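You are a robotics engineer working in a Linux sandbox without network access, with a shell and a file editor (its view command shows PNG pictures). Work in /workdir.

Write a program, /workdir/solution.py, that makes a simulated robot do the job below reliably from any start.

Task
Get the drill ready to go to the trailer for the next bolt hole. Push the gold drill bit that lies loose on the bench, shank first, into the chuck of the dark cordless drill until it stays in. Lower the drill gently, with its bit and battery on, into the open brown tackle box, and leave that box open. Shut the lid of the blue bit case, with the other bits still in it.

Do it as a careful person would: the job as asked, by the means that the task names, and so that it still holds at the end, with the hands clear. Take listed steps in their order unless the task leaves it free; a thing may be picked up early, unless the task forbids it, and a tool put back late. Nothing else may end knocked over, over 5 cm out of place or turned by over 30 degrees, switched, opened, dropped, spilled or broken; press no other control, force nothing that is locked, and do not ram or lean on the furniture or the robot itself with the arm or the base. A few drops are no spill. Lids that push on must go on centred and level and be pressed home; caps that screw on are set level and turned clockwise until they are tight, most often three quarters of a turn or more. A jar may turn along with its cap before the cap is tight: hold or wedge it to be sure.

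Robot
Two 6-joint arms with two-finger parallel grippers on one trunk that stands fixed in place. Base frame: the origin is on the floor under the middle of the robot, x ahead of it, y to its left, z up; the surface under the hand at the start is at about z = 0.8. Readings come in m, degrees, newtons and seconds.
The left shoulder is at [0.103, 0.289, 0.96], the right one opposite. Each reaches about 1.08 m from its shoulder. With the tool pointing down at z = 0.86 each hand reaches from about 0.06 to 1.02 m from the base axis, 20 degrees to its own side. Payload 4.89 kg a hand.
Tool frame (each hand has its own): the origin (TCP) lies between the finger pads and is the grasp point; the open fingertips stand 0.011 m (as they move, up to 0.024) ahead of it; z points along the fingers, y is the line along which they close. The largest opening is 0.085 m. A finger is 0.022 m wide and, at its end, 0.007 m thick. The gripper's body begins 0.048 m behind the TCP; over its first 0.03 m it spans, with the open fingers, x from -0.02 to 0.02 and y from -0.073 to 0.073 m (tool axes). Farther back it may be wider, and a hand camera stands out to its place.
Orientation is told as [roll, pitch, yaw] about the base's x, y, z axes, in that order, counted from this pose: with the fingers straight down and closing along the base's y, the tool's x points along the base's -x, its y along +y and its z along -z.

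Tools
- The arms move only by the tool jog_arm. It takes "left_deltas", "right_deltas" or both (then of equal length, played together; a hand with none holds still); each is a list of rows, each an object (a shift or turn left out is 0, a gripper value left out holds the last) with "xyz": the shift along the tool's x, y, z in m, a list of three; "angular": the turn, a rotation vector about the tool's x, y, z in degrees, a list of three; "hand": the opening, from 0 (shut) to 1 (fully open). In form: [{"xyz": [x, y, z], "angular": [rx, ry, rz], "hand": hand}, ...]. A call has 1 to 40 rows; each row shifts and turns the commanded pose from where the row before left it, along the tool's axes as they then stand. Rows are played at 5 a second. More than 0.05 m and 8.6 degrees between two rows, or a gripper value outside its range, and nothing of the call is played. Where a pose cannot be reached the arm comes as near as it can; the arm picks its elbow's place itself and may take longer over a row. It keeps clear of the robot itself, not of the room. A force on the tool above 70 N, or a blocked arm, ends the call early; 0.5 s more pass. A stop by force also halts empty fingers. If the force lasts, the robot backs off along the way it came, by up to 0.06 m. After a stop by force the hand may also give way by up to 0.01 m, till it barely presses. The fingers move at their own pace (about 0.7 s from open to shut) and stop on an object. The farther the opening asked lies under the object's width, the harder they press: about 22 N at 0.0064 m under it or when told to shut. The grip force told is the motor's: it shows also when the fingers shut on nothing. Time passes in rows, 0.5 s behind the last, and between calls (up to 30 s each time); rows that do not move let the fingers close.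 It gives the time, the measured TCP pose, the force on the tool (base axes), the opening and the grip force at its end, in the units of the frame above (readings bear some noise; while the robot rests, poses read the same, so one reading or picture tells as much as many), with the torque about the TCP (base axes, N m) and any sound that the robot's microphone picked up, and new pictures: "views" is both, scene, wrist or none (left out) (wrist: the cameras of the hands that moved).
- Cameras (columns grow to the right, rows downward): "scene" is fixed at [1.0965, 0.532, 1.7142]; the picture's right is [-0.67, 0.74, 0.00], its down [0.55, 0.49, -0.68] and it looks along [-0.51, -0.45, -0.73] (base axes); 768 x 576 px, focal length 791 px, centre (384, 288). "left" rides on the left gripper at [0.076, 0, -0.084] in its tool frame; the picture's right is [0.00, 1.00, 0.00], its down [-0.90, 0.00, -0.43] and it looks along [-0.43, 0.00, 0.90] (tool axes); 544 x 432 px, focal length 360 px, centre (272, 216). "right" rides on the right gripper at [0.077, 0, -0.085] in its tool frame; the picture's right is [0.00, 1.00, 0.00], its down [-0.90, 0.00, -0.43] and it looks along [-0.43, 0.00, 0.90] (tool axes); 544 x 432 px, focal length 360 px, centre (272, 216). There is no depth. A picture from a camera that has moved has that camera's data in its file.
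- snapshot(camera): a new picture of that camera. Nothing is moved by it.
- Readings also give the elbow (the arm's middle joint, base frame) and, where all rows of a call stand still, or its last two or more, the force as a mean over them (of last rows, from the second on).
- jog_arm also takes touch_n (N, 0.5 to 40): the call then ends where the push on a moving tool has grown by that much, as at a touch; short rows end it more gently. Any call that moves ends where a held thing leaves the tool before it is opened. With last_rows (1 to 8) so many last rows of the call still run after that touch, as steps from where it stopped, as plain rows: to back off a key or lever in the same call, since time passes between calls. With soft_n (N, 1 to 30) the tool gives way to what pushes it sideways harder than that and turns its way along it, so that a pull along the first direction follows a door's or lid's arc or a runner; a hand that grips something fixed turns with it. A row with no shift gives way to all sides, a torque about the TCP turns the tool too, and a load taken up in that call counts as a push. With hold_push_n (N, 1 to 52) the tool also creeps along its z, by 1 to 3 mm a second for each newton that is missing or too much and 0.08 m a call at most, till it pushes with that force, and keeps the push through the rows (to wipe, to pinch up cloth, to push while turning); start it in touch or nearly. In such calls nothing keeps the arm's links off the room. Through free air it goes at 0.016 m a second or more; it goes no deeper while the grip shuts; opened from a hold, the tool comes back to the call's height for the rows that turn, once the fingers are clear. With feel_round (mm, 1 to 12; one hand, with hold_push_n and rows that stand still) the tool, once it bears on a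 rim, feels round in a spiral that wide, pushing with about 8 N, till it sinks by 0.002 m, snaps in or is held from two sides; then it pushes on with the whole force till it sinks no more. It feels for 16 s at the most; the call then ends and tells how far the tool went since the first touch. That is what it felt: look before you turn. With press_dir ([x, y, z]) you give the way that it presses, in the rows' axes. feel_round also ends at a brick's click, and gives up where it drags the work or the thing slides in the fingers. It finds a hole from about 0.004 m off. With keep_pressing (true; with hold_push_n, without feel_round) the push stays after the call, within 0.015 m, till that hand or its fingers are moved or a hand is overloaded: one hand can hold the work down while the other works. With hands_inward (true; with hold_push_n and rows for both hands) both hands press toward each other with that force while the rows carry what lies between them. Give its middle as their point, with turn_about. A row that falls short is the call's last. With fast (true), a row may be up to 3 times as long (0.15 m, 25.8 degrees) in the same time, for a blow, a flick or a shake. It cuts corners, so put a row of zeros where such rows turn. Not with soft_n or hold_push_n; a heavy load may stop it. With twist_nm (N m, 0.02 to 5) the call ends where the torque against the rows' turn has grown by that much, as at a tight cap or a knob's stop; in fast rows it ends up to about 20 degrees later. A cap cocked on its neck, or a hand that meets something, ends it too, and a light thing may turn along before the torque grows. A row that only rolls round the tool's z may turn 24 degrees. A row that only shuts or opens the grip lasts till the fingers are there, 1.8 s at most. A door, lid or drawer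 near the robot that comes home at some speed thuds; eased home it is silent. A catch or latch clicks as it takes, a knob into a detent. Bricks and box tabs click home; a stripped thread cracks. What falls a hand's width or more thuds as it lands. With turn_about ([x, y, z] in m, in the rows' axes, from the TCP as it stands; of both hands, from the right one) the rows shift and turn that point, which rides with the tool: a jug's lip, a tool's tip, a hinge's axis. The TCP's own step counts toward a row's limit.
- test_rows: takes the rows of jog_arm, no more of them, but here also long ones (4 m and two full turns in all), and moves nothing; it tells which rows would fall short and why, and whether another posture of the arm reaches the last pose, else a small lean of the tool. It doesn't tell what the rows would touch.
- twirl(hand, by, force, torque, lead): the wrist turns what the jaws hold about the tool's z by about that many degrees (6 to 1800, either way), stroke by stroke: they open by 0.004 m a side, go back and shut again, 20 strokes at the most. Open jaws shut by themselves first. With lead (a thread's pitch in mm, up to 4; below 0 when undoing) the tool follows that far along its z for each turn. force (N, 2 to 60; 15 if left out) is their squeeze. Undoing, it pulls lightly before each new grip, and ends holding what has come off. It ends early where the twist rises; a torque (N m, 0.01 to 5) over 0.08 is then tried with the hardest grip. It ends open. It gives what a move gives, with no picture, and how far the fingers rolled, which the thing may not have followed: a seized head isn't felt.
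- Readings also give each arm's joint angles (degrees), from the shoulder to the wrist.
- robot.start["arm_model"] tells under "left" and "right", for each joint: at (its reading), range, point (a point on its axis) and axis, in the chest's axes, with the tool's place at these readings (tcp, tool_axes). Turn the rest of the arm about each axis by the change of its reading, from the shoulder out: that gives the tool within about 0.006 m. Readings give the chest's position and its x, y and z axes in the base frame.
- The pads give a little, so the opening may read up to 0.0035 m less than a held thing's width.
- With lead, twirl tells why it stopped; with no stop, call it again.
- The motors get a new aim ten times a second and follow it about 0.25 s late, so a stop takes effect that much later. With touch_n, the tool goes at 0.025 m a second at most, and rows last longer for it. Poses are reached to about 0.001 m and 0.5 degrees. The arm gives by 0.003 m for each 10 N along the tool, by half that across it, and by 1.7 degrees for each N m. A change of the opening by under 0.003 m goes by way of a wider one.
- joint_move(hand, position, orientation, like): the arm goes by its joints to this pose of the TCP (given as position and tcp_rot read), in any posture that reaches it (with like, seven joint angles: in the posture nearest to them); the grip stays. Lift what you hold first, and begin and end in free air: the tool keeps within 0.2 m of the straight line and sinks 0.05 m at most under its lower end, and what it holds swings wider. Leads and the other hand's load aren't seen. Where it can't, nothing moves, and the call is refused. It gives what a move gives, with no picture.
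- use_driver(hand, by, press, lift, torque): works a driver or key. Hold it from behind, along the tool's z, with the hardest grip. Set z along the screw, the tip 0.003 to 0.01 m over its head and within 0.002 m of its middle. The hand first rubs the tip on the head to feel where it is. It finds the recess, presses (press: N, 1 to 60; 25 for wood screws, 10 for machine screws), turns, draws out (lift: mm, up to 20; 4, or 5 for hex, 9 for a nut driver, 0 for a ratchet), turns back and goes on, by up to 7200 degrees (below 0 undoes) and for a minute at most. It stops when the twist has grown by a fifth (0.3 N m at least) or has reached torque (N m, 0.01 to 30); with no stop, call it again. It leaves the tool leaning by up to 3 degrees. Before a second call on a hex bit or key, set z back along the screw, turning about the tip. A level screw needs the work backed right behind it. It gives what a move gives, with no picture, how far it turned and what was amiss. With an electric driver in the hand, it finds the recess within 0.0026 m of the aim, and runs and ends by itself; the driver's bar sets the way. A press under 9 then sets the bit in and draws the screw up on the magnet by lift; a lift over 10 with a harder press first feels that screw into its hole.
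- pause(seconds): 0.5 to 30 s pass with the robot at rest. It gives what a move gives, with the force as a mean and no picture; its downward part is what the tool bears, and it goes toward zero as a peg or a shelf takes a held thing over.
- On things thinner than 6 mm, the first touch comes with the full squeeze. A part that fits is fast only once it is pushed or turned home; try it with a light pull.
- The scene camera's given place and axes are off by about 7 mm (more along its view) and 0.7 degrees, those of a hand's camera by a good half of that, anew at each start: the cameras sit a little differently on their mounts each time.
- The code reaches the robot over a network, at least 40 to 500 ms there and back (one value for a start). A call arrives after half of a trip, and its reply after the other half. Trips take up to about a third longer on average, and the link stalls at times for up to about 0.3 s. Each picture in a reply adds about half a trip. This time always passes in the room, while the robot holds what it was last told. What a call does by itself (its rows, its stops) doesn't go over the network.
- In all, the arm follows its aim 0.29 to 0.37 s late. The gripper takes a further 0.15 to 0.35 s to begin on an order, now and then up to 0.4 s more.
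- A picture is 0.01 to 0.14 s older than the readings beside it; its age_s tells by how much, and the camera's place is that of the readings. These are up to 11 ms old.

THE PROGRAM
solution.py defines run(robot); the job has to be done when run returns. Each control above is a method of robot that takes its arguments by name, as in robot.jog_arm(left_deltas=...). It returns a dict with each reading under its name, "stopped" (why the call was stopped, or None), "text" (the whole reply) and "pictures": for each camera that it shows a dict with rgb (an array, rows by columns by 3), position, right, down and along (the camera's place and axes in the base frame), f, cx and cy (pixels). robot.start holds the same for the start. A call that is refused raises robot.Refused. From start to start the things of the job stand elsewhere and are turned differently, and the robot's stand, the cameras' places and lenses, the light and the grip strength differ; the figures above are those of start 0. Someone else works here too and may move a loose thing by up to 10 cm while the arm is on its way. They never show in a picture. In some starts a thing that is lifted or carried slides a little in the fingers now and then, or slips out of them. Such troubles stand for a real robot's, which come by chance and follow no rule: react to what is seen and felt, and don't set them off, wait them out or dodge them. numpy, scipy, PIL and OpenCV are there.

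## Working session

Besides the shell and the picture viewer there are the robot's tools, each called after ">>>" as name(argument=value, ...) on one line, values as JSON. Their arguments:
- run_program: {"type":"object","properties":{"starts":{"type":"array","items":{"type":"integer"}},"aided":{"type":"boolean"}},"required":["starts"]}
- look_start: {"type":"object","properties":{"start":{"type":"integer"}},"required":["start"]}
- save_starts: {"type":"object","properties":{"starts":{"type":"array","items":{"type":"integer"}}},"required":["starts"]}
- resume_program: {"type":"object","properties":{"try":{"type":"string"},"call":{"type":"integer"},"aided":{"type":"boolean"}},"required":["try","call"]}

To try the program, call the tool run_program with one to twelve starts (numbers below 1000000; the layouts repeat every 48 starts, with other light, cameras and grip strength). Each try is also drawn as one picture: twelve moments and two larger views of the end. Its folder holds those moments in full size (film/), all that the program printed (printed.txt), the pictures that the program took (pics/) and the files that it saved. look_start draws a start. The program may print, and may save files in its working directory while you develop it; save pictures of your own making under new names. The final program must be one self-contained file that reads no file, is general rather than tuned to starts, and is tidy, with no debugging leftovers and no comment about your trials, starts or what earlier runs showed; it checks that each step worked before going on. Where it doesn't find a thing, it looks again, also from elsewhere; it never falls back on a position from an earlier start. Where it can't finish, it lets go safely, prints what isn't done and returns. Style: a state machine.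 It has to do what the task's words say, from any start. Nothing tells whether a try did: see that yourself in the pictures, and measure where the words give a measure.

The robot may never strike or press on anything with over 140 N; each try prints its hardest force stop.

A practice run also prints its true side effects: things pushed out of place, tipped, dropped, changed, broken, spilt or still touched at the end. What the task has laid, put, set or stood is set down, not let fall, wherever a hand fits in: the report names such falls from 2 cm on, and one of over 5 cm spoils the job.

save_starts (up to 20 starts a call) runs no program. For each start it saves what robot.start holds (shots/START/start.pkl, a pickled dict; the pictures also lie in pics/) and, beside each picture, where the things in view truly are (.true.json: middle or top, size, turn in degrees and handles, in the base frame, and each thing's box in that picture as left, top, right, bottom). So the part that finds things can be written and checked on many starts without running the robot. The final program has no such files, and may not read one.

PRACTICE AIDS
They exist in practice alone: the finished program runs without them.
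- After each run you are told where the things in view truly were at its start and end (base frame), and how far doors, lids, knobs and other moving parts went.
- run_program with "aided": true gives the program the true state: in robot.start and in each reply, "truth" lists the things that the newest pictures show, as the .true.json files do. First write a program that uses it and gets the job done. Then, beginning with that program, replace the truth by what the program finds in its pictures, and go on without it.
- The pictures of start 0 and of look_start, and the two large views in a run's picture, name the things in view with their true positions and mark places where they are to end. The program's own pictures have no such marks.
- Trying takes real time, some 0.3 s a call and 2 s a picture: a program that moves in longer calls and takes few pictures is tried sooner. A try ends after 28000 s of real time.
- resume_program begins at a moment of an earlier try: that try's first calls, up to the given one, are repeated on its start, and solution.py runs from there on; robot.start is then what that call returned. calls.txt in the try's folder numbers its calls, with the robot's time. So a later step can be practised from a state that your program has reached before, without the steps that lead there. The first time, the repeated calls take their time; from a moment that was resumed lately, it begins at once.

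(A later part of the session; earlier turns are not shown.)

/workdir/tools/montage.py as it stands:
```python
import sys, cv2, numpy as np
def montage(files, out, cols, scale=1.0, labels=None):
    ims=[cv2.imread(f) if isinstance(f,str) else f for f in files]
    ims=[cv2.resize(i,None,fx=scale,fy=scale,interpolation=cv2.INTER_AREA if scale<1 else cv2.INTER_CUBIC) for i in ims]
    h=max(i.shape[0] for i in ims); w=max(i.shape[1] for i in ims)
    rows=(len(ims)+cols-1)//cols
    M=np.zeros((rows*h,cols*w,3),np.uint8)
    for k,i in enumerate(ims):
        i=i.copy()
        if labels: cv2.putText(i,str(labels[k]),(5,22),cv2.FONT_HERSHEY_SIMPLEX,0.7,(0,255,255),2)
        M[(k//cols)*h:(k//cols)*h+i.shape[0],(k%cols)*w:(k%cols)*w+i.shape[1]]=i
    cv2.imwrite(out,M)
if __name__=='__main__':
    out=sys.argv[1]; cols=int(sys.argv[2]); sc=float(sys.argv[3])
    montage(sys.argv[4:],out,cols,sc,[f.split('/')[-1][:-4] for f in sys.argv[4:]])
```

```bash
cd /workdir && cat src/d_plan.py src/e_driver.py
```

```text
# ======================================================================================
# Planning: clearance among cuboids, and paths through joint space.
# ======================================================================================

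STAND = [block((-0.13, -0.56, 0.70), (0.17, 0.56, 0.80)), block((-0.13, -0.04, 0.8), (-0.05, 0.04, 2.0))]
JOINT_SWEEP = np.array([1.0, 1.0, 0.8, 0.5, 0.4, 0.2])


def arm_blocks(hand, tool):
    """An arm at rest as cuboids; the last of them holds its fingers."""
    links = forward(hand, joints_for(hand, tool[None]))[1][0]
    ends = np.cumsum([0] + [count for *_, count in LINKS])
    blocks = [rod(links[a], links[b - 1], LINK_RADII[a]) for a, b in zip(ends[:-1], ends[1:])]
    return blocks + [block((-0.056, -0.045, -0.16), (0.04, 0.045, -0.075), tool),
                     block((0.04, -0.025, -0.13), (0.107, 0.025, -0.075), tool),
                     block((-0.021, -0.075, -0.11), (0.021, 0.075, -0.048), tool),
                     block((-0.021, -0.075, -0.048), (0.021, 0.075, 0.025), tool)]


def sphere_gaps(middles, radii, blocks):
    """For each row of spheres, the least gap to each cuboid that is anywhere near."""
    low, high = middles.min(axis=(0, 1)), middles.max(axis=(0, 1))
    middles, gaps = middles.astype(np.float32), [np.ones(len(middles))]
    for frame, half, rounding in blocks:
        axes = frame[:3, :3]
        if np.all(np.abs(((low + high) / 2 - frame[:3, 3]) @ axes) < half + (high - low) / 2 @ np.abs(axes) + 0.11):
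            over = np.abs((middles - frame[:3, 3].astype(np.float32)) @ axes.astype(np.float32))
            over -= (half - rounding).astype(np.float32)
            inside = np.minimum(np.maximum(np.maximum(over[..., 0], over[..., 1]), over[..., 2]), 0)
            np.maximum(over, 0, out=over)
            distance = np.sqrt(np.einsum("...i,...i", over, over)) + inside
            gaps.append((distance - radii).min(axis=1) - rounding)
    return np.column_stack(gaps)


class Space:
    """One arm among obstacles. `load` is what it holds, as spheres in the tool frame;
    `touched` are obstacles that the fingers and the load, but nothing else, may meet;
    `mishaps` are tool poses where something went wrong, and count as tight places."""

    def __init__(self, hand, blocks, opening, load=(), touched=(), mishaps=()):
        self.hand, self.blocks, self.touched = hand, list(blocks) + STAND, list(touched)
        self.mishaps = joints_for(hand, np.reshape(mishaps, (-1, 4, 4)))
        self.spheres = hand_spheres(opening)
        self.bulky = np.nonzero(self.spheres[:, 2] < -0.03)[0]
        self.outer = np.arange(0, len(self.spheres), 5)
        self.load = np.arange(len(self.spheres), len(self.spheres) + len(load))
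        self.spheres = np.vstack([self.spheres, *load])

    def gaps(self, joints):
        """For rows of joint angles: the gaps beyond the margins to the obstacles, to the arm itself
        and to the joints' limits; -1 where out of range."""
        slack = 0.0015 * np.minimum(joints - JOINT_LOW, JOINT_HIGH - joints)
        valid = np.all(slack >= 0, axis=1)
        if not valid.any():
            return np.full((len(joints), 1), -1.0)
        tools, links = forward(self.hand, joints[valid])
        spots, radii = apply(tools, self.spheres[:, :3]), self.spheres[:, 3]
        own = [(np.linalg.norm(spots[:, part, None] - links[:, None, reach], axis=-1)
                - radii[part, None] - LINK_RADII[reach]).min(axis=(1, 2), initial=1) - margin
               for part, reach, margin in ((self.outer, slice(0, 24, 2), 0.015), (self.load, slice(0, 35, 2), 0.003))]
        repeats = np.all(np.abs(joints[valid, None] - self.mishaps) * JOINT_SWEEP < 6, axis=2).sum(axis=1)
        gaps = np.column_stack([sphere_gaps(links[:, 3:], LINK_RADII[3:] + ARM_MARGIN, self.blocks + self.touched),
                                sphere_gaps(spots, radii, self.blocks),
                                sphere_gaps(spots[:, self.bulky], radii[self.bulky], self.touched),
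                                *own, slack[valid], 0.08 * 0.25 ** repeats])
        out = np.full((len(joints), gaps.shape[1]), -1.0)
        out[valid] = gaps
        return out

    def room(self, joints):
        return np.concatenate([self.gaps(joints[k:k + 400]).min(axis=1) for k in range(0, len(joints), 400)] or [[]])

    def room_at(self, tools):
        """The clearance at tool poses, in an array of any shape."""
        return self.room(joints_for(self.hand, tools.reshape(-1, 4, 4))).reshape(tools.shape[:-2])

    def escape(self, start, way, distance):
        """Tool poses that lead from a pose along a direction, swerving and tilting to keep some
        room, and the least room that they leave; they end early where none is left."""
        aside = np.vstack([np.zeros(3), *[k * aimed(EZ, way, np.array([1, 0.1, 0]))[:3, :2].T for k in (1, -1)]])
        shifts = pose(0.01 * unit(way) + 0.004 * aside)[:, None]
        tilts = np.array([np.eye(4)] + [turn(axis, k) for axis in np.eye(3) for k in (1.8, -1.8)])
        effort = np.add.outer(np.arange(5) > 0, 1.5 * (np.arange(7) > 0)).ravel() * 4e-6
        track, least = [start], float(self.room_at(start))
        while len(track) <= distance / 0.01 and least >= 0:
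            options = (shifts @ track[-1] @ tilts).reshape(-1, 4, 4)
            gaps = self.gaps(joints_for(self.hand, options))
            best = np.argmin((np.maximum(0.018 - gaps, 0) ** 2 + np.maximum(0.004 - gaps, 0) * 0.05).sum(axis=1) + effort)
            track.append(options[best])
            least = min(least, gaps[best].min())
        return np.array(track), least

    def path(self, start, goal, wanted=0.03):
        """Tool poses that lead from one pose to another with as much room as can be had."""
        ends = joints_for(self.hand, np.array([start, goal]))
        ends[0] = np.clip(ends[0], JOINT_LOW, JOINT_HIGH)
        at_ends = self.room(ends)
        if np.isnan(ends).any() or at_ends[1] < 0:
            return None
        for least in (wanted, wanted / 3, 0.0):
            def free(a, b):
                joints = self.between(a, b)
                away = np.abs((joints[:, None] - ends) * JOINT_SWEEP).max(axis=2)
                return self.room(joints) >= np.minimum(least, (at_ends - 0.002 + 0.0012 * away).min(axis=1))
            corners = self.search(ends, free)
            if corners is not None:
                joints = np.vstack([self.between(a, b) for a, b in zip(corners[:-1], corners[1:])])
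                return forward(self.hand, joints)[0]
        return None

    @staticmethod
    def between(a, b):
        count = int(np.abs((b - a) * JOINT_SWEEP).max() / 1.0) + 1
        return np.linspace(a, b, count + 1)[1:]

    def search(self, ends, free):
        """Grows a tree from either end until they join, then cuts the corners."""
        if free(*ends).all():
            return ends
        random = np.random.default_rng(0)
        low = np.maximum(JOINT_LOW, ends.min(axis=0) - (30, 45, 35, 35, 35, 40))
        high = np.minimum(JOINT_HIGH, ends.max(axis=0) + (30, 10, 30, 35, 35, 40))
        trees = [[[ends[0]]], [[ends[1]]]]

        def grow(tree, target):
            branch = min(tree, key=lambda b: np.abs((b[-1] - target) * JOINT_SWEEP).sum())
            clear = free(branch[-1], target)
            reached = len(clear) if clear.all() else int(np.argmin(clear)) - 2
            if reached > 0:
                tree.append(branch + [self.between(branch[-1], target)[reached - 1]])
            return reached > 0, clear.all()

        for attempt in range(300):
            one, other = trees[attempt % 2], trees[1 - attempt % 2]
            if grow(one, random.uniform(low, high))[0] and grow(other, one[-1][-1])[1]:
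                corners = trees[0][-1] + trees[1][-1][-2::-1]
                break
        else:
            return None
        for _ in range(40):
            if len(corners) > 2:
                i, j = np.sort(random.choice(len(corners) - 1, 2, replace=False))
                a, b = (corners[k] + random.uniform() * (corners[k + 1] - corners[k]) for k in (i, j))
                if free(a, b).all():
                    corners = corners[:i + 1] + [a, b] + corners[j + 1:]
        return corners


# ======================================================================================
# The robot's controls, in terms of poses.
# ======================================================================================

TOUCHED = "force on the tool changed"


class Setback(Exception):
    """A step did not work out; the state machine looks again and decides anew."""


def pieces(start, poses, length, degrees):
    """Poses split into stretches of about a length or a turn."""
    steps = [max(np.divide(gap(a, b), (length, degrees))) for a, b in zip([start, *poses], poses)]
    shares = np.cumsum(steps) * np.ceil(sum(steps)) / (sum(steps) + 1e-6)
    return np.split(np.asarray(poses), 1 + np.nonzero(np.diff(shares.astype(int)))[0])


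class Driver:
    """Moves the arms along poses and keeps the newest readings. `drift` corrects a hand's readings
    by what its last picture told of its pose."""

    def __init__(self, robot):
        self.robot, self.reading = robot, robot.start
        self.drift = {hand: np.eye(4) for hand in HANDS}

    def tool_as_read(self, hand):
        angles = Rotation.from_euler("xyz", self.reading[hand + "_tcp_rot"], degrees=True)
        return pose(self.reading[hand + "_position"], angles.as_matrix() @ TOOL_DOWN)

    def tool(self, hand):
        return self.drift[hand] @ self.tool_as_read(hand)

    def opening(self, hand):
        return self.reading[hand + "_gripper_width"]

    def force(self, hand):
        """The mean force on the tool at rest."""
        self.reading = self.robot.pause(seconds=0.8)
        return np.array(self.reading[hand + "_mean force"])

    def jog(self, hand, rows, **options):
        """Plays rows; gives the reason for a stop, or None."""
        for first in range(0, len(rows), 40):
            self.reading = self.robot.jog_arm(**{hand + "_deltas": rows[first:first + 40]}, **options)
            if self.reading["stopped"]:
                return self.reading["stopped"]
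        return None

    def follow(self, hand, poses, step=0.04, angle=7.5, **options):
        """Leads the tool through poses, easing in and out; gives the reason for a stop, or None."""
        track = [self.tool(hand)]
        for goal in poses:
            track.extend(line(track[-1], goal, step / 8, angle / 8))
        rows_to = np.cumsum([0] + [max(np.divide(gap(a, b), (step, angle))) for a, b in zip(track, track[1:])])
        marks, here = [], 0.0
        while here < rows_to[-1] - 1e-6:
            here += min(1.0, 0.35 + 0.5 * here, 0.25 + 0.4 * (rows_to[-1] - here))
            marks.append(min(np.searchsorted(rows_to, here - 1e-6), len(track) - 1))
        rows = []
        for a, b in zip([0] + marks, marks):
            rows.append({"xyz": apply(inverse(track[a]), track[b][:3, 3]).tolist(),
                         "angular": turn_between(track[a], track[b]).tolist()})
        return self.jog(hand, rows + [{}], **options)

    def lead(self, hand, poses, length=0.25, **options):
        """Follows poses piece by piece, so that errors do not add up. A stop is a setback, but a touch
        only if it is felt twice: a load that shifts in the fingers gives a jolt as well."""
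        track = np.vstack([line(a, b) for a, b in zip([self.tool(hand), *poses], poses)])
        for piece in pieces(self.tool(hand), track, length, 250 * length):
            stop = self.follow(hand, piece, **options)
            if stop and TOUCHED in stop:
                stop = self.follow(hand, self.rest_of(hand, piece), **options)
            if stop or np.any(np.greater(gap(self.tool(hand), piece[-1]), (0.015, 5))):
                raise Setback(stop or f"the {hand} hand fell short")

    def rest_of(self, hand, track):
        """The part of a track that still lies ahead of a hand."""
        nearest = np.argmin([np.dot(gap(self.tool(hand), step), (1, 0.002)) for step in track])
        return track[min(nearest + 1, len(track) - 1):]

    def glide(self, hand, poses, touch_n=5):
        """Follows poses slowly through a tight place; a touch is a setback."""
        self.lead(hand, poses, 0.06, step=0.005, angle=1.5, touch_n=touch_n)

    def settle(self, hand, goal, within=0.0007):
        """Takes out what a move has left of the way to its goal."""
        for _ in range(3):
            if np.any(np.greater(gap(self.tool(hand), goal), (within, 600 * within))):
                self.glide(hand, [goal])

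    def inch(self, hand, shift):
        """A small step in the base's axes; gives the mean force after it."""
        stop = self.jog(hand, [{"xyz": (shift @ self.tool(hand)[:3, :3]).tolist()}] + [{}] * 4)
        if stop:
            raise Setback(stop)
        return np.array(self.reading[hand + "_mean force"])

    def grip(self, hand, *openings):
        self.jog(hand, [{"hand": float(np.clip(opening / FULL_OPENING, 0, 1))} for opening in openings] + [{}])
```

```bash
cd /workdir && cat src/h_tasks.py
```

```text
# ======================================================================================
# Grasps and places: the ways to do each step, and which of them has the most room.
# ======================================================================================

BIT_OPENING, STAND_OFF, ARMS_APART = 0.026, 0.045, 0.025
MOVE_COST = 9.0
HANDLE_MIDDLE = np.array([0, -0.109, -0.114])


def other_hand(hand):
    return HANDS[hand == "left"]


def hand_over(hand, x, y, z, yaw, pitch):
    """A tool pose for the left hand, or its mirror image for the right hand."""
    side = -INWARD[hand]
    return pose((x, side * y, z)) @ turn(EZ, side * yaw) @ turn(EY, -pitch) @ pose(rotation=TOOL_DOWN)


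PARKED = {hand: hand_over(hand, 0.30, 0.44, 1.38, -42, 18) for hand in HANDS}


def raised(poses, heights, way=EZ):
    """Poses shifted by each of several distances, along a new last axis."""
    return pose(np.multiply.outer(heights, way)) @ poses[..., None, :, :]


def shortage(room):
    """The cost of having little room."""
    return np.where(room < 0, np.inf, 6 * np.maximum(1 - room / 0.008, 0) + 2 * np.maximum(1 - room / 0.025, 0))


def least(options):
    """The cheapest of (cost, result) pairs; the result is None if none has a finite cost."""
    return min([(np.inf, None), *options], key=lambda pair: pair[0])


def cheapest(costs, check, tries=12):
    """Puts options, cheapest first, to a check that gives a further cost and a result; it tries more
    of them while none has passed. Gives the least total cost and its result."""
    best = (np.inf, None)
    for count, flat in enumerate(np.argsort(costs, axis=None)[:5 * tries]):
        index = np.unravel_index(flat, costs.shape)
        if costs[index] < best[0] - 3.5 and (count < tries or np.isinf(best[0])):
            more, result = check(*index)
            best = least([best, (costs[index] + more, result)])
    return best


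def bit_grasps(bit):
    """Tool poses that pinch the lying bit, and a cost for each."""
    grasps, costs = [], []
    for (side, far), (tilt, askew), (along, off) in itertools.product(
            ((1, 0), (-1, 5)), ((0, 0), (8, 0.5), (-8, 1)), ((0.056, 0), (0.046, 0.5), (0.068, 1), (0.082, 4))):
        height = BENCH_Z + 0.001 + PAD_HALF_WIDTH * np.sin(np.radians(abs(tilt)))
        spot = apply(bit, along * EZ) * (1, 1, 0) + height * EZ
        grasps.append(aimed(spot, -EZ, -side * bit[:3, 2]) @ turn(EY, side * tilt) @ pose(-fingertip(0.009) * EZ))
        costs.append(far + askew + off)
    return np.array(grasps), np.array(costs)


@dataclass(frozen=True)
class Grip:
    """A hold on the drill's handle: the tool's pose and the way by which it leaves, in the drill's frame;
    how far that way goes; the handle's width there, and the fingers' opening before they shut."""

    tool: np.ndarray
    way: np.ndarray
    reach: float
    width: float
    opening: float


def handle_grip(around, lean, facing, short, veer, *sizes):
    tool = around @ turn(EX, -lean) @ aimed((0, 0, 0), -EZ, -facing * EY) @ pose(-short * EZ)
    return Grip(tool, (around @ turn(EX, -veer))[:3, 2], *sizes)


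FRONT_GRIP = handle_grip(pose(HANDLE_MIDDLE), 14.5, 1, 0.016, 3, 0.13, 0.044, 0.062)
GRIPS = [FRONT_GRIP] + [handle_grip(pose((0, -0.104, -0.105)) @ turn(EX, -3.6) @ turn(EY, roll),
                                    lean, facing, 0.0, lean, 0.09, 0.067, FULL_OPENING)
                        for roll in (-90, 90) for facing in (-1, 1) for lean in (8, 18)]


@dataclass(frozen=True)
class Hold:
    """How a hand gets to the drill and takes it from a place, or leaves it there: the tool's tracks
    away from that place, empty and loaded."""

    hand: str
    grip: Grip
    drill: Thing
    empty: np.ndarray
    loaded: np.ndarray


def box_places(box, roll, pitch):
    """Places of the drill on its back in the box, by yaw and shift; its poses as it touches down there
    with a tilt from which it rights itself; and the gaps that it leaves to the walls."""
    points = np.vstack(DRILL_HULLS + [spindle((BIT_LENGTH - CHUCK_DEPTH, BIT_RADIUS))])
    lying = DRILL_RESTS[ON_BACK]
    pivot = apply(lying, HANDLE_MIDDLE) * (1, 1, 0) + BENCH_Z * EZ
    tilted = turn(EY, roll, pivot) @ turn(EX, pitch, pivot) @ lying
    tilted = pose((BOX_FLOOR - apply(tilted, points)[:, 2].min()) * EZ) @ tilted
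    yaws = np.arange(0, 360, 8)
    spread = apply(turn(EZ, yaws), np.vstack([apply(lying, points), apply(tilted, points)]))[..., :2]
    low, high = spread.min(axis=1)[:, None], spread.max(axis=1)[:, None]
    shifts = np.array(list(itertools.product(np.arange(-5, 6) * 0.011, np.arange(-2, 3) * 0.012)))
    gaps = ((BOX_X - BOX_WALL, BOX_Y - BOX_WALL) - (high - low) / 2 - np.abs(shifts)).min(axis=2)
    spots = (shifts - (low + high) / 2) @ box.frame[:2, :2].T + box.frame[:2, 3]
    places = np.dstack([spots, np.broadcast_to(box.place[2] + yaws[:, None], gaps.shape)])
    return places, placed(places) @ tilted, gaps


def lid_tracks(case):
    """Tracks of the shut fingers that come down behind the case's lid and push it shut, and a cost for each.
    The fingertips lead, so that the lid's edge does not catch on the fingers."""
    tip, tracks, costs = fingertip(0), [], []
    arc = [apply(case_lid(angle), (0.12, 0, 0.005)) - PAD_HALF_WIDTH * EX
           for angle in np.linspace(min(case.place[3], 85), 0, 13)]
    behind = apply(case_lid(case.place[3]), (0.16, 0, 0.03))[0] - PAD_HALF_WIDTH
    start = np.array([min(behind, arc[0][0]), 0, arc[0][2]]) + 0.015 * EZ * (case.place[3] < 85)
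    spots = np.array([start + 0.08 * EZ, start + 0.04 * EZ, start, *arc])
    for (aside, off), (lean, askew), (lead, blunt), facing in itertools.product(
            ((0, 0), (0.045, 0.5), (-0.045, 0.5)), ((0, 0), (20, 1), (-20, 1)), ((26, 0), (13, 2), (0, 5)), (1, -1)):
        higher = 0.00015 * abs(lean) + PAD_HALF_WIDTH * np.sin(np.radians(lead))
        tools = aimed(spots + (0, aside, higher), -(turn(EX, lean) @ turn(EY, -lead))[:3, 2], facing * EX)
        tracks.append(case.frame @ tools @ pose(-tip * EZ))
        costs.append(off + askew + blunt)
    return np.array(tracks), np.array(costs)


@dataclass(frozen=True)
class Scene:
    """The things as last seen. `bit` is None while no loose bit is seen on the bench;
    `fitted` tells whether it sits in the chuck; `mishaps` lists hands and where they came to grief."""

    wood: Thing
    box: Thing
    case: Thing
    drill: Thing
    bit: Thing = None
    fitted: bool = False
    mishaps: tuple = ()

    def drill_blocks(self, drill):
        return drill.blocks + moved([BIT_BLOCK] * self.fitted, drill.frame @ SEATED)

    def drill_spheres(self, frame=np.eye(4)):
        return carried(np.vstack([DRILL_SPHERES] + [carried(BIT_SPHERES, SEATED)] * self.fitted), frame)

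    def space(self, hand, opening, other=None, skip=(), extra=(), low=False, touched=(), load=()):
        """The room for one arm, with the other one parked or at a given pose. With `low`, the fingers
        and the load may meet the bench top."""
        partner = other_hand(hand)
        top, *blocks = self.wood.blocks + self.box.blocks + list(extra)
        blocks += grown(arm_blocks(partner, PARKED[partner] if other is None else other), ARMS_APART)
        blocks += [] if "case" in skip else self.case.blocks
        blocks += [] if "drill" in skip else self.drill_blocks(self.drill)
        return Space(hand, blocks + [top] * (not low), opening, load, [top] * low + list(touched),
                     [tool for whose, tool in self.mishaps if whose == hand])

    def best_insertion(self, hand, held):
        """The cost and the tool pose that holds the bit's end in the chuck's mouth."""
        tools = self.drill.frame @ turn(EZ, np.arange(0, 360, 10)) @ inverse(held)
        track = raised(tools, [-CHUCK_DEPTH - 0.004, 0, STAND_OFF], self.drill.frame[:3, 2])
        track = np.concatenate([track, track[:, :1] @ pose(-0.045 * EZ)], axis=1)
        costs = shortage(self.space(hand, BIT_OPENING).room_at(track).min(axis=1))
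        return costs.min(), tools[costs.argmin()]

    def best_bit_grasp(self):
        """The cost, and the hand and its track up from the lying bit, such that it can be put into the chuck."""
        if self.bit is None:
            return np.inf, None
        grasps, own = bit_grasps(self.bit.frame)
        spaces = [self.space(hand, BIT_OPENING, low=True) for hand in HANDS]

        def check(h, k):
            cost, _ = self.best_insertion(HANDS[h], inverse(grasps[k]) @ self.bit.frame)
            track, room = spaces[h].escape(grasps[k] @ pose(-0.02 * EZ), EZ, 0.06 * np.isfinite(cost))
            return cost + shortage(room) / 2, (HANDS[h], np.array([grasps[k], *track]))

        return cheapest(own + np.array([shortage(space.room_at(grasps)) for space in spaces]), check, tries=30)

    def best_bit_place(self, hand, held):
        """The track up from a free place on the bench where a hand can lay the bit down; None if there is none."""
        grid = np.array(list(itertools.product(np.arange(0.08, 0.4, 0.04), np.arange(-0.5, -0.05, 0.04), range(0, 360, 30))))
        tracks = raised(self.wood.frame @ placed(grid) @ BIT_REST @ inverse(held), np.arange(5) * 0.025)
        room = self.space(hand, BIT_OPENING, low=True, load=carried(BIT_SPHERES, held)).room_at(tracks).min(axis=1)
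        costs = shortage(room - 0.01) + 4 * np.linalg.norm(tracks[:, 0, :2, 3] - self.drill.frame[:2, 3], axis=1)
        costs[self.in_box(tracks[:, 0], (0, 0, 0))] = np.inf
        return tracks[costs.argmin()] if np.isfinite(costs.min()) else None

    def handling_costs(self, hand, grip, frames):
        """Rough costs of holding the drill at poses."""
        nose = self.drill_spheres(inverse(grip.tool))[[0, -2, -1] if self.fitted else [0]]
        space = self.space(hand, grip.opening, skip=["drill"], low=True, load=nose)
        afar = joints_for(hand, frames @ pose(grip.reach * grip.way) @ grip.tool)
        return shortage(np.where(np.isnan(afar).any(axis=1), -1, space.room_at(frames @ grip.tool)))

    def hold(self, hand, grip, drill, frame=None):
        """The cost and the tracks of taking or leaving the drill; `frame` is its pose in the hand there."""
        tool, inside = (drill.frame if frame is None else frame) @ grip.tool, self.in_box(drill.frame)
        slim = grown(self.drill_blocks(drill), -0.009 if frame is None else -0.014)
        empty, room = self.space(hand, grip.opening, skip=["drill"], extra=slim, low=True).escape(
            tool, drill.frame[:3, :3] @ grip.way, grip.reach + 0.07 * inside)
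        load = self.drill_spheres(inverse(grip.tool)) - (0, 0, 0, 0.014 * (drill is self.drill))
        loaded, more = self.space(hand, grip.width, skip=["drill"], low=True, load=load).escape(
            tool, EZ, 0.21 if inside else 0.06)
        return shortage(min(room, more)), Hold(hand, grip, drill, empty, loaded)

    def in_box(self, frames, point=HANDLE_MIDDLE):
        """Whether a point of a thing, as a rule the drill's handle, is in the box at poses."""
        return np.all(np.abs(apply(inverse(self.box.frame) @ frames, point)[..., :2]) < (BOX_X, BOX_Y), axis=-1)

    def best_stowing(self, hand, grip=FRONT_GRIP):
        """The cost and the hold of leaving the drill in the box."""
        costs, options = [], []
        for roll, pitch in itertools.product((0, 7, -7, 13, -13, 18, -18), (0, 4, -4, 8, -8)):
            places, frames, gaps = box_places(self.box, roll, pitch)
            cost = np.where(gaps > 0.008, (roll / 6) ** 2 + (pitch / 3) ** 2 + np.maximum(0.024 - gaps, 0) * 300, np.inf)
            tried = cost < min(costs, default=np.inf) + 6
            cost[tried] += self.handling_costs(hand, grip, frames[tried])
            cost[~tried] = np.inf
            for yaw, shift in enumerate(cost.argmin(axis=1)):
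                costs.append(cost[yaw, shift])
                options.append((Thing("drill", tuple(places[yaw, shift])), frames[yaw, shift]))
        return cheapest(np.array(costs), lambda k: self.hold(hand, grip, *options[k]))

    def bench_places(self, rest):
        """Free places for the drill on the near part of the bench, and a cost for each."""
        grid = list(itertools.product(np.arange(0.05, 0.42, 0.045), np.arange(-0.52, -0.05, 0.045), range(0, 360, 20)))
        frames = self.wood.frame @ placed(grid) @ pose(-apply(DRILL_RESTS[rest], HANDLE_MIDDLE) * (1, 1, 0))
        own = self.drill_spheres()
        spheres = apply(frames @ DRILL_RESTS[rest], own[:, :3])
        along = apply(inverse(self.wood.frame), spheres[:, spheres[0, :, 2] < BENCH_Z + 0.05])[..., 0]
        others = self.wood.blocks[1:] + self.case.blocks + self.box.blocks
        others += [] if self.bit is None else grown(self.bit.blocks, 0.01)
        room = sphere_gaps(spheres, own[:, 3], others).min(axis=1) - 0.01
        free = (room > 0) & (along.min(axis=1) > 0.025) & (along.max(axis=1) < 0.45) & ~self.in_box(frames @ DRILL_RESTS[rest])
        yaws = np.degrees(np.arctan2(frames[:, 1, 0], frames[:, 0, 0]))
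        drills = [Thing("drill", tuple(place), rest) for place in np.column_stack([frames[:, :2, 3], yaws])[free]]
        return drills, 3 * np.maximum(1 - room[free] / 0.05, 0)

    def takes(self):
        """For each hand and grip with which the drill can be taken where it lies, the cost and the hold."""
        takes = [self.hold(hand, grip, self.drill) for hand in HANDS for grip in GRIPS]
        return [(cost, hold) for cost, hold in takes if np.isfinite(cost)]

    def best_restaging(self, takes, stowing):
        """The cost of moving the drill on the bench and doing the rest from there, and the two holds of
        that move. A drill that lies on its side is first stood upright, from where it can be laid on its back."""
        rest = ON_BACK if self.drill.rest in (ON_BACK, UPRIGHT) else UPRIGHT
        takes = [(cost, take) for cost, take in takes if rest == UPRIGHT or take.grip is FRONT_GRIP]
        drills, crowded = self.bench_places(rest)
        if not drills or not takes:
            return np.inf, None
        frames = np.array([drill.frame for drill in drills])
        later = replace(self, fitted=self.fitted or rest == ON_BACK)
        onward = np.array([later.handling_costs(hand, FRONT_GRIP, frames) + (stowing[hand][0] if rest == ON_BACK else 0)
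                           for hand in HANDS])
        usable = np.isfinite(onward).any(axis=0)
        costs = np.full((len(takes), len(drills)), np.inf)
        for row, (cost, take) in zip(costs, takes):
            row[usable] = MOVE_COST + cost + self.handling_costs(take.hand, take.grip, frames[usable])

        def check(k, place):
            take, drill = takes[k][1], drills[place]
            cost, leave = self.hold(take.hand, take.grip, drill)
            if np.isfinite(cost):
                cost += later.hold(HANDS[onward[:, place].argmin()], FRONT_GRIP, drill)[0] / 2
            if np.isfinite(cost) and rest == ON_BACK and self.bit is not None:
                cost += replace(self, drill=drill).best_bit_grasp()[0]
            return cost, (take, leave)

        return cheapest(costs + crowded + onward.min(axis=0), check)

    def stowings(self):
        return {hand: replace(self, fitted=True).best_stowing(hand) for hand in HANDS}

    def best_leaving(self, take, bench_only):
        """The hold of leaving the drill that is already in the hand: in the box, else on the bench."""
        stowing = self.stowings()
        ready = self.fitted and self.drill.rest == ON_BACK and not bench_only
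        return least([stowing[take.hand]] * ready + [(50, self.hold(take.hand, take.grip, self.drill)[1])]
                     + [(cost, move[1]) for cost, move in [self.best_restaging([(0, take)], stowing)] if move])[1]

    def best_move(self):
        """The two holds of the drill's next move, or None if the bit should be fitted first or nothing can be done."""
        fitted, stowing = replace(self, fitted=True), self.stowings()
        best = (np.inf, None)
        if self.drill.rest == ON_BACK:
            best = least([(cost + stowing[take.hand][0], (take, stowing[take.hand][1])) for cost, take in fitted.takes()])
            if not self.fitted:
                best = (best[0] + self.best_bit_grasp()[0], None)
        if best[0] > MOVE_COST + least(stowing.values())[0] + 6:
            best = least([best, self.best_restaging(self.takes(), stowing)])
        return best[1]
```

```bash
cd /workdir && cat src/i_lookout.py; cat tools/dev2.py; cat tools/brief.py
```

```text
# ======================================================================================
# Looking and getting about: keeps the scene up to date and moves the arms through it.
# ======================================================================================

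UNEXPLORED = [block((0.3, -0.7, 0.6), (1.5, 0.7, 1.0)), block((0.45, -0.55, 0.6), (1.5, 0.12, 1.31))]
SAFE_HEIGHT = 1.36
# Places to look from, as (x, y, z, yaw, pitch) of the left hand; each further round takes the next ones.
LOOKOUTS = [[(0.58, 0.40, 1.36, -80, 0), (0.48, 0.06, 1.36, 10, 0)],
            [(0.34, 0.14, 1.36, -20, -8), (0.78, 0.34, 1.38, -120, 0)],
            [(0.42, 0.28, 1.42, -60, -15), (0.66, 0.12, 1.42, -60, -20)]]
LEAST_SUPPORT, LEAST_BIT_SCORE = 0.4, 0.3


@dataclass(frozen=True)
class Load:
    """What a hand holds, and that thing's pose in the tool frame."""

    hand: str
    kind: str
    pose: np.ndarray


def shift_between(one, other):
    """How far the farthest corner of a thing lies from its counterpart."""
    return np.linalg.norm(np.vstack(one.hulls) - np.vstack(other.hulls), axis=1).max()


class Lookout(Driver):
    def __init__(self, robot):
        super().__init__(robot)
        self.cameras = {hand: Camera() for hand in HANDS}
        self.calibration = Calibration(self.cameras.values())
        self.scene, self.load = None, None

    def holds(self, kind):
        return self.load is not None and self.load.kind == kind

    def free_hands(self):
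        return [hand for hand in HANDS if self.load is None or self.load.hand != hand]

    def load_frame(self):
        return self.tool(self.load.hand) @ self.load.pose

    def space(self, hand, **options):
        partner = other_hand(hand)
        if self.scene is None:
            return Space(hand, UNEXPLORED + grown(arm_blocks(partner, self.tool(partner)), ARMS_APART),
                         self.opening(hand))
        if self.load is not None:
            drill = self.holds("drill")
            if self.load.hand == hand:
                options["load"] = self.scene.drill_spheres(self.load.pose) if drill else carried(BIT_SPHERES, self.load.pose)
            else:
                options["extra"] = moved(BLOCKS[self.load.kind], self.load_frame()) + moved(
                    [BIT_BLOCK] * self.scene.fitted, self.load_frame() @ SEATED)
            options["skip"] = ["drill"] * drill
        return self.scene.space(hand, self.opening(hand), self.tool(partner), **options)

    def travel(self, hand, goal):
        """Moves a hand to a pose through free air, feeling its way where it is tight; tells whether there is a way."""
        if np.all(np.less(gap(self.tool(hand), goal), (0.002, 1))):
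            return True
        space = self.space(hand)
        path = space.path(self.tool(hand), goal)
        if path is None:
            return False
        pace = 1.0 if hand in self.free_hands() else 0.6
        tight = binary_dilation(space.room_at(path) < 0.02, iterations=3)
        for stretch in np.split(np.arange(len(path)), 1 + np.nonzero(np.diff(tight))[0]):
            if tight[stretch[0]]:
                self.lead(hand, path[stretch], 0.12, step=0.01, angle=3, touch_n=6)
            else:
                self.lead(hand, path[stretch], step=0.04 * pace, angle=7.5 * pace)
        return True

    def go(self, hand, goal):
        if not self.travel(hand, goal):
            raise Setback(f"no way for the {hand} hand")

    def park(self, *hands):
        for hand in [hand for hand in hands if not self.travel(hand, PARKED[hand])]:
            self.go(hand, PARKED[hand])

    def look(self, hand):
        partner = other_hand(hand)
        self.reading = self.robot.pause(seconds=0.5)
        picture = self.robot.snapshot(camera=hand)["pictures"][hand]
        view = View(self.cameras[hand], picture, self.opening(hand),
                    arm_hulls(partner, self.tool(partner), self.opening(partner)))
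        self.drift[hand] = view.tool @ inverse(self.tool_as_read(hand))
        return view

    def look_round(self, hands, places):
        """Views from where the hands park and from further places high over the bench."""
        views = []
        self.park(*hands)
        for hand in hands:
            views.append(self.look(hand))
            for place in places:
                if self.travel(hand, hand_over(hand, *place)):
                    views.append(self.look(hand))
            self.park(hand)
        return views

    def look_at(self, hand, target, cost_of):
        """A close and unhindered view of a point, as a list of one or none; `cost_of` rates lines of sight."""
        distance, bearing, tilt = np.array(list(itertools.product((0.26, 0.36, 0.5), range(0, 360, 15), (5, 20, 35, 50, 65)))).T
        cameras = pose(target) @ turn(EZ, bearing) @ turn(EY, -tilt) @ aimed((0, 0, 0), -EZ, EY) @ pose(-np.outer(distance, EZ))
        tools, eyes = cameras @ inverse(CAMERA_MOUNT), cameras[:, :3, 3]
        partner = other_hand(hand)
        arm = arm_hulls(partner, self.tool(partner), self.opening(partner))
        walls = [corners(solid) for solid in self.scene.box.blocks + self.scene.case.blocks[1:]]
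        costs = 10 * distance + cost_of(cameras[:, :3, 2]) + shortage(self.space(hand).room_at(tools) - 0.025)
        for aside in 0.02 * np.vstack([np.eye(3), -np.eye(3)]):
            costs += 3 * blocked(target + aside, eyes, arm + walls) + blocked(target + aside, 2 * target - eyes, arm)
        for k in np.argsort(costs)[:6]:
            if np.isfinite(costs[k]) and self.travel(hand, tools[k]):
                return [self.look(hand)]
        return []

    def hulls_but(self, kind):
        """The hulls of what may hide a thing."""
        scene = self.scene
        things = [thing for thing in (scene.wood, scene.case) if thing.kind != kind]
        hulls = [hull for thing in things for hull in thing.hulls]
        hulls += [] if kind == "box" else [corners(solid) for solid in scene.box.blocks]
        frame = self.load_frame() if self.holds("drill") else scene.drill.frame
        return hulls + ([] if kind == "drill" else [apply(frame, hull) for hull in DRILL_HULLS])

    def loose_kinds(self):
        """The things that stand on the bench and may be moved by someone else."""
        kinds = ["box", "case"] + ["drill"] * (not self.scene.in_box(self.scene.drill.frame))
        return [kind for kind in kinds + ["bit"] * (not self.scene.fitted) if not self.holds(kind)]

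    def note(self, thing):
        self.scene = replace(self.scene, **{thing.kind: thing})

    def explore(self):
        """Calibrates the cameras and finds the large things for the first time."""
        views = self.look_round(HANDS, LOOKOUTS[0])
        for camera in self.cameras.values():
            own = [view for view in views if view.camera is camera]
            camera.cast = colour_cast(own)
            for view in own[:2]:
                self.calibration.add_fingers(view)
        self.calibration.solve()
        things = [find("wood", views)]
        for kind in ("box", "case", "drill"):
            things.append(find(kind, views, things[0], [hull for thing in things for hull in thing.hulls]))
        self.scene = Scene(**{thing.kind: thing for thing in things})
        for view in views:
            self.calibration.add_bench(view, bare_bench(view, self.scene.wood, self.hulls_but("wood") + self.scene.box.hulls))
        self.calibration.solve()
        for thing in things:
            self.note(refined(thing, views, self.hulls_but(thing.kind)))
        return views

    def locate(self, kind, views):
        """Notes where a thing is in the views, and tells whether it was plainly seen."""
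        others = self.hulls_but(kind)
        if kind == "bit":
            bit, score = find_bit(views, self.scene.wood, others + self.scene.box.hulls)
            bit = shank_first(refined(bit, views, others, reaches=(5, 3, 3)), views, others)
            self.scene = replace(self.scene, bit=bit if score > LEAST_BIT_SCORE else None)
            return self.scene.bit is not None
        known = getattr(self.scene, kind)
        thing = refined(known, views, others)
        if thing.support < 0.7:
            thing = find(kind, views, self.scene.wood, others, [thing])
        still = refined(known, views, others, reaches=(4, 3), firmness=5)
        unmoved = known.support > 0.7 and still.support > 0.8 * thing.support and shift_between(known, still) < 0.008
        if thing.support > LEAST_SUPPORT and not unmoved:
            self.note(thing)
        return thing.support > LEAST_SUPPORT

    def locate_all(self, hands, views=()):
        """Looks from more and more places until all loose things are seen; gives the kinds that are not."""
        views, missing = list(views), self.loose_kinds()
        for places in LOOKOUTS:
            if not views or places is not LOOKOUTS[0]:
                views += self.look_round(hands, places)
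            missing = [kind for kind in missing if not self.locate(kind, views)]
            if not missing:
                break
        return missing

    def in_place(self, kind, views):
        """Whether the views agree with where a thing is taken to be, or cannot tell."""
        thing = getattr(self.scene, kind)
        if thing is None:
            return True
        others = self.hulls_but(kind)
        if sum(len(outline(view, thing.hulls, others)[0]) for view in views) < 20:
            return True
        seen = refined(thing, views, others, reaches=(6, 4, 3), firmness=1)
        return seen.support > LEAST_SUPPORT and shift_between(thing, seen) < 0.012

    def check_scene(self, idle, views=()):
        """Has the idle hand make sure that nothing has been moved; gives the views taken for it."""
        views = [*views, self.look(idle)]
        doubtful = [kind for kind in self.loose_kinds() if not self.in_place(kind, views)]
        if doubtful:
            before = self.scene
            self.locate_all([idle], views + self.look_round([idle], LOOKOUTS[0]))
            for kind in doubtful:
                now = getattr(self.scene, kind)
                if now is None or shift_between(getattr(before, kind), now) > 0.012:
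                    raise Setback(f"the {kind} is no longer where it was")
        return views


# ---------------- development harness (not part of the final file) ----------------
import pickle, time, traceback, builtins
_TEXT=[]
def print(*a,**k): _TEXT.append(' '.join(str(x) for x in a))
np.set_printoptions(precision=2,suppress=True,linewidth=200)
def show(F): return '%s %s'%(np.round(F[:3,3]*1000,1),np.round(Rotation.from_matrix(F[:3,:3]).as_rotvec(degrees=True),1))
def drill_truth(T):
    c=T['drill chuck']; a=unit(c['axis']); m=np.array(c['pivot']); b=np.array(T['drill battery']['centre'])
    y=m-b; y=unit(y-a*(y@a)); return pose(m,np.column_stack([np.cross(y,a),y,a]))
class Tap:
    def __init__(s,robot): s.r=robot; s.n=0; s.T={}; s.last=None; s.Refused=robot.Refused; s.start=robot.start; s.job=None
    def __getattr__(s,k):
        f=getattr(s.r,k)
        def g(**kw):
            r=f(**kw); s.n+=1; s.last=r
            if r.get('stopped'): print('   [%d] stop:'%s.n,r['stopped'][:110])
            for l in r['text'].split('\n'):
                if l.startswith('heard'): print('   [%d]'%s.n,l)
            for t in r.get('truth') or []:
                o=s.T.get(t['name']); key='centre' if 'centre' in t else 'top'
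                if o and not s.job.stowed and t['name'] in('large drill bit','black cordless drill','blue bit case','tackle box','brown tackle box') and key in o and (s.job.load is None or t['name'] not in ('large drill bit','black cordless drill')):
                    d=np.subtract(t[key],o[key])
                    if np.abs(d).max()>0.0025: print('   [%d] TRUE MOVE'%s.n,t['name'],d*1000,o.get('yaw'),t.get('yaw'))
                s.T[t['name']]=t
            return r
        return g
LOG=[]
def _errors(job):
    T=job.robot.T; S=job.scene; out=[]
    if S is None: return ''
    B=T.get('tackle box')
    if B: out.append('box %s %.1f'%((np.array(S.box.place[:2])-B['top'][:2])*1000,(S.box.place[2]-B['yaw']+180)%360-180))
    L=T.get('blue bit case lid')
    if L: out.append('case %s lid %.1f/%.1f'%((np.array(S.case.place[:2])-L['pivot'][:2])*1000,S.case.place[3],L['now']))
    if 'drill chuck' in T and 'drill battery' in T: out.append('drill%d %s'%(S.drill.rest,show(inverse(drill_truth(T))@(job.load_frame() if job.holds('drill') else S.drill.frame))))
    b=T.get('large drill bit')
    if b and (S.bit is not None or job.holds('bit')): out.append('bit %s'%((apply(job.load_frame() if job.holds('bit') else S.bit.frame,0.058*EZ)-b['centre'])*1000))
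    out.append('sup '+' '.join('%.2f'%t.support for t in (S.wood,S.box,S.case,S.drill,S.bit) if t is not None))
    return ' | '.join(out)
def _wrap(name):
    f=getattr(Job,name)
    def g(s,*a,**k):
        print('[%d] t=%.0f %s'%(s.robot.n,s.reading['time_s'],name),flush=True); t=time.process_time()
        LOG.append(dict(kind='state',name=name,n=s.robot.n,state=pickle.dumps(_state(s))))
        r=f(s,*a,**k)
        if s.load is not None and s.robot.T: s.robot.snapshot(camera='scene')
        print('     ',_errors(s),'cpu %.0f'%(time.process_time()-t)); return r
    setattr(Job,name,g)
def _plain(o):
    if isinstance(o,(Thing,Scene,Load,Hold,Grip)): return (type(o).__name__,{k:_plain(v) for k,v in o.__dict__.items()})
    return o
def _state(s):
    d={k:_plain(v) for k,v in s.__dict__.items() if k not in('robot','reading','cameras','calibration')}
    d['cams']={h:(c.mount,c.cast) for h,c in s.cameras.items()}; d['tools']={h:s.tool(h) for h in HANDS}; d['openings']={h:s.opening(h) for h in HANDS}; return d
for _n in STATES: _wrap(_n)
_look=Job.look
def _logged(s,hand):
    v=_look(s,hand); r=s.robot.last; p=r['pictures'][hand]
    LOG.append(dict(kind='view',n=s.robot.n,camera=hand,pic={k:x for k,x in p.items() if k!='rgb'},png=cv2.imencode('.png',v.rgb)[1],tools={h:s.tool(h) for h in HANDS},truth=r.get('truth'),opening={h:s.opening(h) for h in HANDS},state=pickle.dumps(_state(s))))
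    return v
Job.look=_logged
_hole=hole_in
_J=[]
def hole_in(view,chuck):
    r=_hole(view,chuck); F=drill_truth(_J[0].robot.T) if 'drill chuck' in _J[0].robot.T and 'drill battery' in _J[0].robot.T else chuck
    print('      # hole',apply(inverse(F),r[0])*1000,'c %.2f cos %.2f'%(r[1],unit(r[0]-view.frame[:3,3])@chuck[:3,2])); return r
_jog=Job.jog
def _jogged(s,hand,rows,**k):
    r=_jog(s,hand,rows,**k)
    if 'feel_round' in k: print('   FEEL',r)
    return r
Job.jog=_jogged
def run(robot):
    tap=Tap(robot); job=tap.job=Job(tap); _J[:]=[job]
    for t in robot.start.get('truth') or []: tap.T[t['name']]=t
    try: job.run()
    except Exception: print(traceback.format_exc()[-1500:])
    print('calls',tap.n,'setbacks',job.setbacks,'t %.0f'%job.reading['time_s'])
    pickle.dump(LOG,open('log.pkl','wb')); open('log.txt','w').write('\n'.join(_TEXT)+'\n')
    builtins.print(' / '.join(l.strip()[:90] for l in _TEXT if l.startswith(('Setback','The job','Not done','calls','Traceback')))[-450:])
import sys,re
# condensed log: states on one line, details only round trouble
def brief(d,limit=70):
    L=open(d+'/log.txt').read().split('\n'); out=[]; line=''
    for i,l in enumerate(L):
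        m=re.match(r'\[(\d+)\] t=\d+ (\w+)',l)
        if m: line+=' %s@%s'%(m[2],m[1]); continue
        if 'stop:' in l and 'changed by as much' in l: line+='!'; continue
        if 'heard' in l: line+='<%s>'%l.split('heard: ')[1]; continue
        if l.startswith('      box') or l.startswith('      case') or l.startswith('       cpu') or l.startswith('      drill') or l.startswith('      sup') or l.startswith('      air') or l.startswith('      #') or not l.strip(): continue
        out+=[line,'   '+l.strip()[:170]]; line=''
    out=[o for o in out+[line] if o]
    print('==',d); print('\n'.join(out[:limit]))
for d in sys.argv[2:]: brief(d,int(sys.argv[1]))
```

```bash
cd /workdir && python tools/brief.py 24 runs/024_start{25,28,30,33,7,8}; cat tools/replay.py; tail -20 runs/024_start30/calls.txt | cut -c1-250
```

```text
== runs/024_start25
 get_ready@0 survey@4 decide@32 take_drill@33 carry_drill@51 set_drill_down@57! survey@64 decide@92 take_drill@94 carry_drill@117 set_drill_down@124! survey@134 decide@162 pick_bit@164 present_bit@184 insert_bit@192!
   FEEL None
 press_bit@210<snap> survey@233 decide@262 take_drill@263 carry_drill@283 set_drill_down@289! survey@310 decide@338 shut_case@340!!
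   Setback: stopped in row 4 (left hand): the force on the tool changed by as much as was asked; the commanded pose now lies on the row's line, as far along as the tool got
 recover@352 survey@354 decide@381 shut_case@382<thud>! decide@429
   The job is done.
   calls 431 setbacks 1 t 898
== runs/024_start28
 get_ready@0 survey@4 decide@32 take_drill@32 carry_drill@50 set_drill_down@56! survey@65 decide@92 take_drill@94 carry_drill@117 set_drill_down@123! survey@132 decide@160 pick_bit@161 present_bit@181 insert_bit@189! press_bit@201<snap> survey@215 decide@243 take_drill@245 carry_drill@263 set_drill_down@271! survey@285 decide@312 shut_case@314<thud>! decide@361
   The job is done.
   calls 361 setbacks 0 t 838
== runs/024_start30
 get_ready@0 survey@4 decide@33 take_drill@33 carry_drill@52
   Setback: the right hand fell short
 recover@57 survey@59 decide@88 carry_drill@89
   Setback: the right hand fell short
 recover@91 survey@93 decide@121 carry_drill@122
   Setback: the right hand fell short
 recover@123 survey@125 decide@153 carry_drill@154
   Setback: the right hand fell short
 recover@156 survey@158 decide@187 carry_drill@188
   Setback: the right hand fell short
 recover@190 survey@192 decide@220 carry_drill@221
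   Setback: the right hand fell short
 recover@222 survey@224 decide@252 carry_drill@253
   Setback: the right hand fell short
 recover@255 survey@257 decide@285 carry_drill@286
   Setback: the right hand fell short
 recover@288 survey@290 decide@319 carry_drill@320
   Setback: the right hand fell short
 recover@321 survey@323 decide@351 carry_drill@352
   Setback: the right hand fell short
 recover@354 survey@356 decide@384 carry_drill@385
   Setback: the right hand fell short
 recover@387 survey@389 decide@417 carry_drill@418
   Setback: the right hand fell short
== runs/024_start33
 get_ready@0 survey@4 decide@32 take_drill@32 carry_drill@49 set_drill_down@55! survey@65 decide@93 take_drill@94 carry_drill@114 set_drill_down@120! survey@132 decide@160 pick_bit@160 present_bit@181 insert_bit@189! press_bit@206<snap> survey@218 decide@245 take_drill@246 carry_drill@262 set_drill_down@271!!!
   Setback: stopped in row 5 (right hand): the force on the tool changed by as much as was asked; the commanded pose now lies on the row's line, as far along as the tool got
 recover@291 survey@291 decide@321 shut_case@322!!
   Setback: stopped in row 3 (left hand): the force on the tool changed by as much as was asked; the commanded pose now lies on the row's line, as far along as the tool got
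 recover@334 survey@336 decide@363 shut_case@363<thud>! decide@410
   The job is done.
   calls 412 setbacks 2 t 1011
== runs/024_start7
 get_ready@0 survey@4 decide@32 pick_bit@34 present_bit@55 insert_bit@65!
   FEEL None
   Setback: the bit missed the chuck's mouth
 recover@80 survey@83 decide@96 lay_bit_down@97! survey@108 decide@136 pick_bit@138 present_bit@159
   [160] stop: stopped in row 1 (left hand): the held thing left the tool; the commanded pose is now the measured one
   Setback: stopped in row 1 (left hand): the held thing left the tool; the commanded pose is now the measured one
 recover@160 survey@161 decide@189 pick_bit@190 present_bit@212 insert_bit@225! press_bit@243<snap> survey@257 decide@285 take_drill@286 carry_drill@304 set_drill_down@312! survey@327 decide@354 shut_case@354!!
   Setback: stopped in row 4 (left hand): the force on the tool changed by as much as was asked; the commanded pose now lies on the row's line, as far along as the tool got
 recover@366 survey@368 decide@395 shut_case@396<thud>! decide@443
   The job is done.
   calls 444 setbacks 3 t 1127
== runs/024_start8
 get_ready@0 survey@4 decide@31 pick_bit@31 present_bit@53 insert_bit@61! press_bit@78<snap> survey@89 decide@116 take_drill@117 carry_drill@134 set_drill_down@142! survey@156 decide@184 shut_case@185!!
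   Setback: stopped in row 3 (left hand): the force on the tool changed by as much as was asked; the commanded pose now lies on the row's line, as far along as the tool got
 recover@197 survey@199 decide@226 shut_case@226<thud>! decide@273
   The job is done.
   calls 274 setbacks 1 t 584
import glob,sys,pickle
sys.path.insert(0,'/workdir/tools')
exec('\n'.join(open(f).read() for f in sorted(glob.glob('/workdir/src/[a-z]_*.py'))))
from montage import montage
np.set_printoptions(precision=2,suppress=True,linewidth=200)
def show(F): return '%s %s'%(np.round(F[:3,3]*1000,1),np.round(Rotation.from_matrix(F[:3,:3]).as_rotvec(degrees=True),1))
def drill_truth(T):
    c=T['drill chuck']; a=unit(c['axis']); m=np.array(c['pivot']); b=np.array(T['drill battery']['centre'])
    y=m-b; y=unit(y-a*(y@a)); return pose(m,np.column_stack([np.cross(y,a),y,a]))
def rich(o):
    if isinstance(o,tuple) and len(o)==2 and isinstance(o[0],str) and isinstance(o[1],dict): return globals()[o[0]](**{k:rich(v) for k,v in o[1].items() if k in globals()[o[0]].__dataclass_fields__})
    return o
class Fake(Job):
    def __init__(s,e):
        d=pickle.loads(e['state']); s.__dict__.update({k:rich(v) for k,v in d.items()}); s.cameras={h:Camera() for h in HANDS}
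        for h in HANDS: s.cameras[h].mount,s.cameras[h].cast=d['cams'][h]
    def tool(s,h): return s.tools[h]
    def opening(s,h): return s.openings[h]
class Run:
    def __init__(s,d): s.L=pickle.load(open('/workdir/runs/'+d+'/log.pkl','rb'))
    def job(s,n): return Fake([e for e in s.L if e['n']<=n][-1])
    def state(s,n): return Fake([e for e in s.L if e['n']<=n and e['kind']=='state'][-1])
    def views(s,a,b,cams=None):
        V=[]
        for e in s.L:
            if e['kind']=='view' and a<=e['n']<=b:
                j=Fake(e); h=e['camera']; o=other_hand(h)
                v=View((cams or j.cameras)[h],dict(e['pic'],rgb=cv2.imdecode(e['png'],1)),j.opening(h),arm_hulls(o,j.tool(o),j.opening(o))); v.n=e['n']; v.hand=h; v.job=j; v.T={t['name']:t for t in e['truth'] or []}; V.append(v)
        return V
    def truth(s,n):
        T={}
        for e in s.L:
            if e['kind']=='view' and e['n']<=n: T.update({t['name']:t for t in e['truth'] or []})
        return T
def overlay(v,hulls,S=1,centre=None,size=300,more=(),gain=1.3):
    im=cv2.resize(v.rgb[:,:,::-1],None,fx=S,fy=S,interpolation=cv2.INTER_CUBIC); im=np.clip(im*gain,0,255).astype(np.uint8)
    for H,col in ((hulls,(0,255,0)),(more,(255,0,255))):
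      for h in H:
        uv=v.project(h)
        if abs(uv).max()<5000: cv2.polylines(im,[cv2.convexHull(np.round(((uv+0.5)*S-0.5)*8).astype(np.int32))],True,col,1,cv2.LINE_AA,3)
    if centre is not None:
        c=v.project(centre)*S; im=cv2.getRectSubPix(im,(size,size),(float(c[0]),float(c[1])))
    return im
def why(sp,tool):
    j=joints_for(sp.hand,tool[None])
    if not np.all((j>=JOINT_LOW)&(j<=JOINT_HIGH)): return 'joints '+str(np.round(j[0]))
    t,L=forward(sp.hand,j); C=apply(t,sp.spheres[:,:3]); out=[]
    for k,b in enumerate(sp.blocks+sp.touched[1:]):
        for nm,P,R in (('link',L[:,3:],LINK_RADII[3:]+ARM_MARGIN),('hand',C,sp.spheres[:,3])):
            g=sphere_gaps(P[0][:,None],R[:,None],[b]).min(1); out.append((round(float(g.min()),4),nm,int(g.argmin()),k))
    return sorted(out)[:2]
631 1305.1 s jog_arm
632 1306.4 s pause
633 1306.8 s snapshot
634 1309.5 s jog_arm
635 1312.1 s jog_arm
636 1313.4 s pause
637 1313.7 s snapshot
638 1316.4 s jog_arm
639 1319.0 s jog_arm
640 1321.9 s jog_arm
641 1323.2 s pause
642 1323.5 s snapshot
643 1326.7 s jog_arm
644 1328.0 s pause
645 1328.3 s snapshot
646 1331.5 s jog_arm
647 1333.6 s snapshot
648 1335.4 s snapshot
649 1336.9 s jog_arm
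650 1342.1 s jog_arm
```

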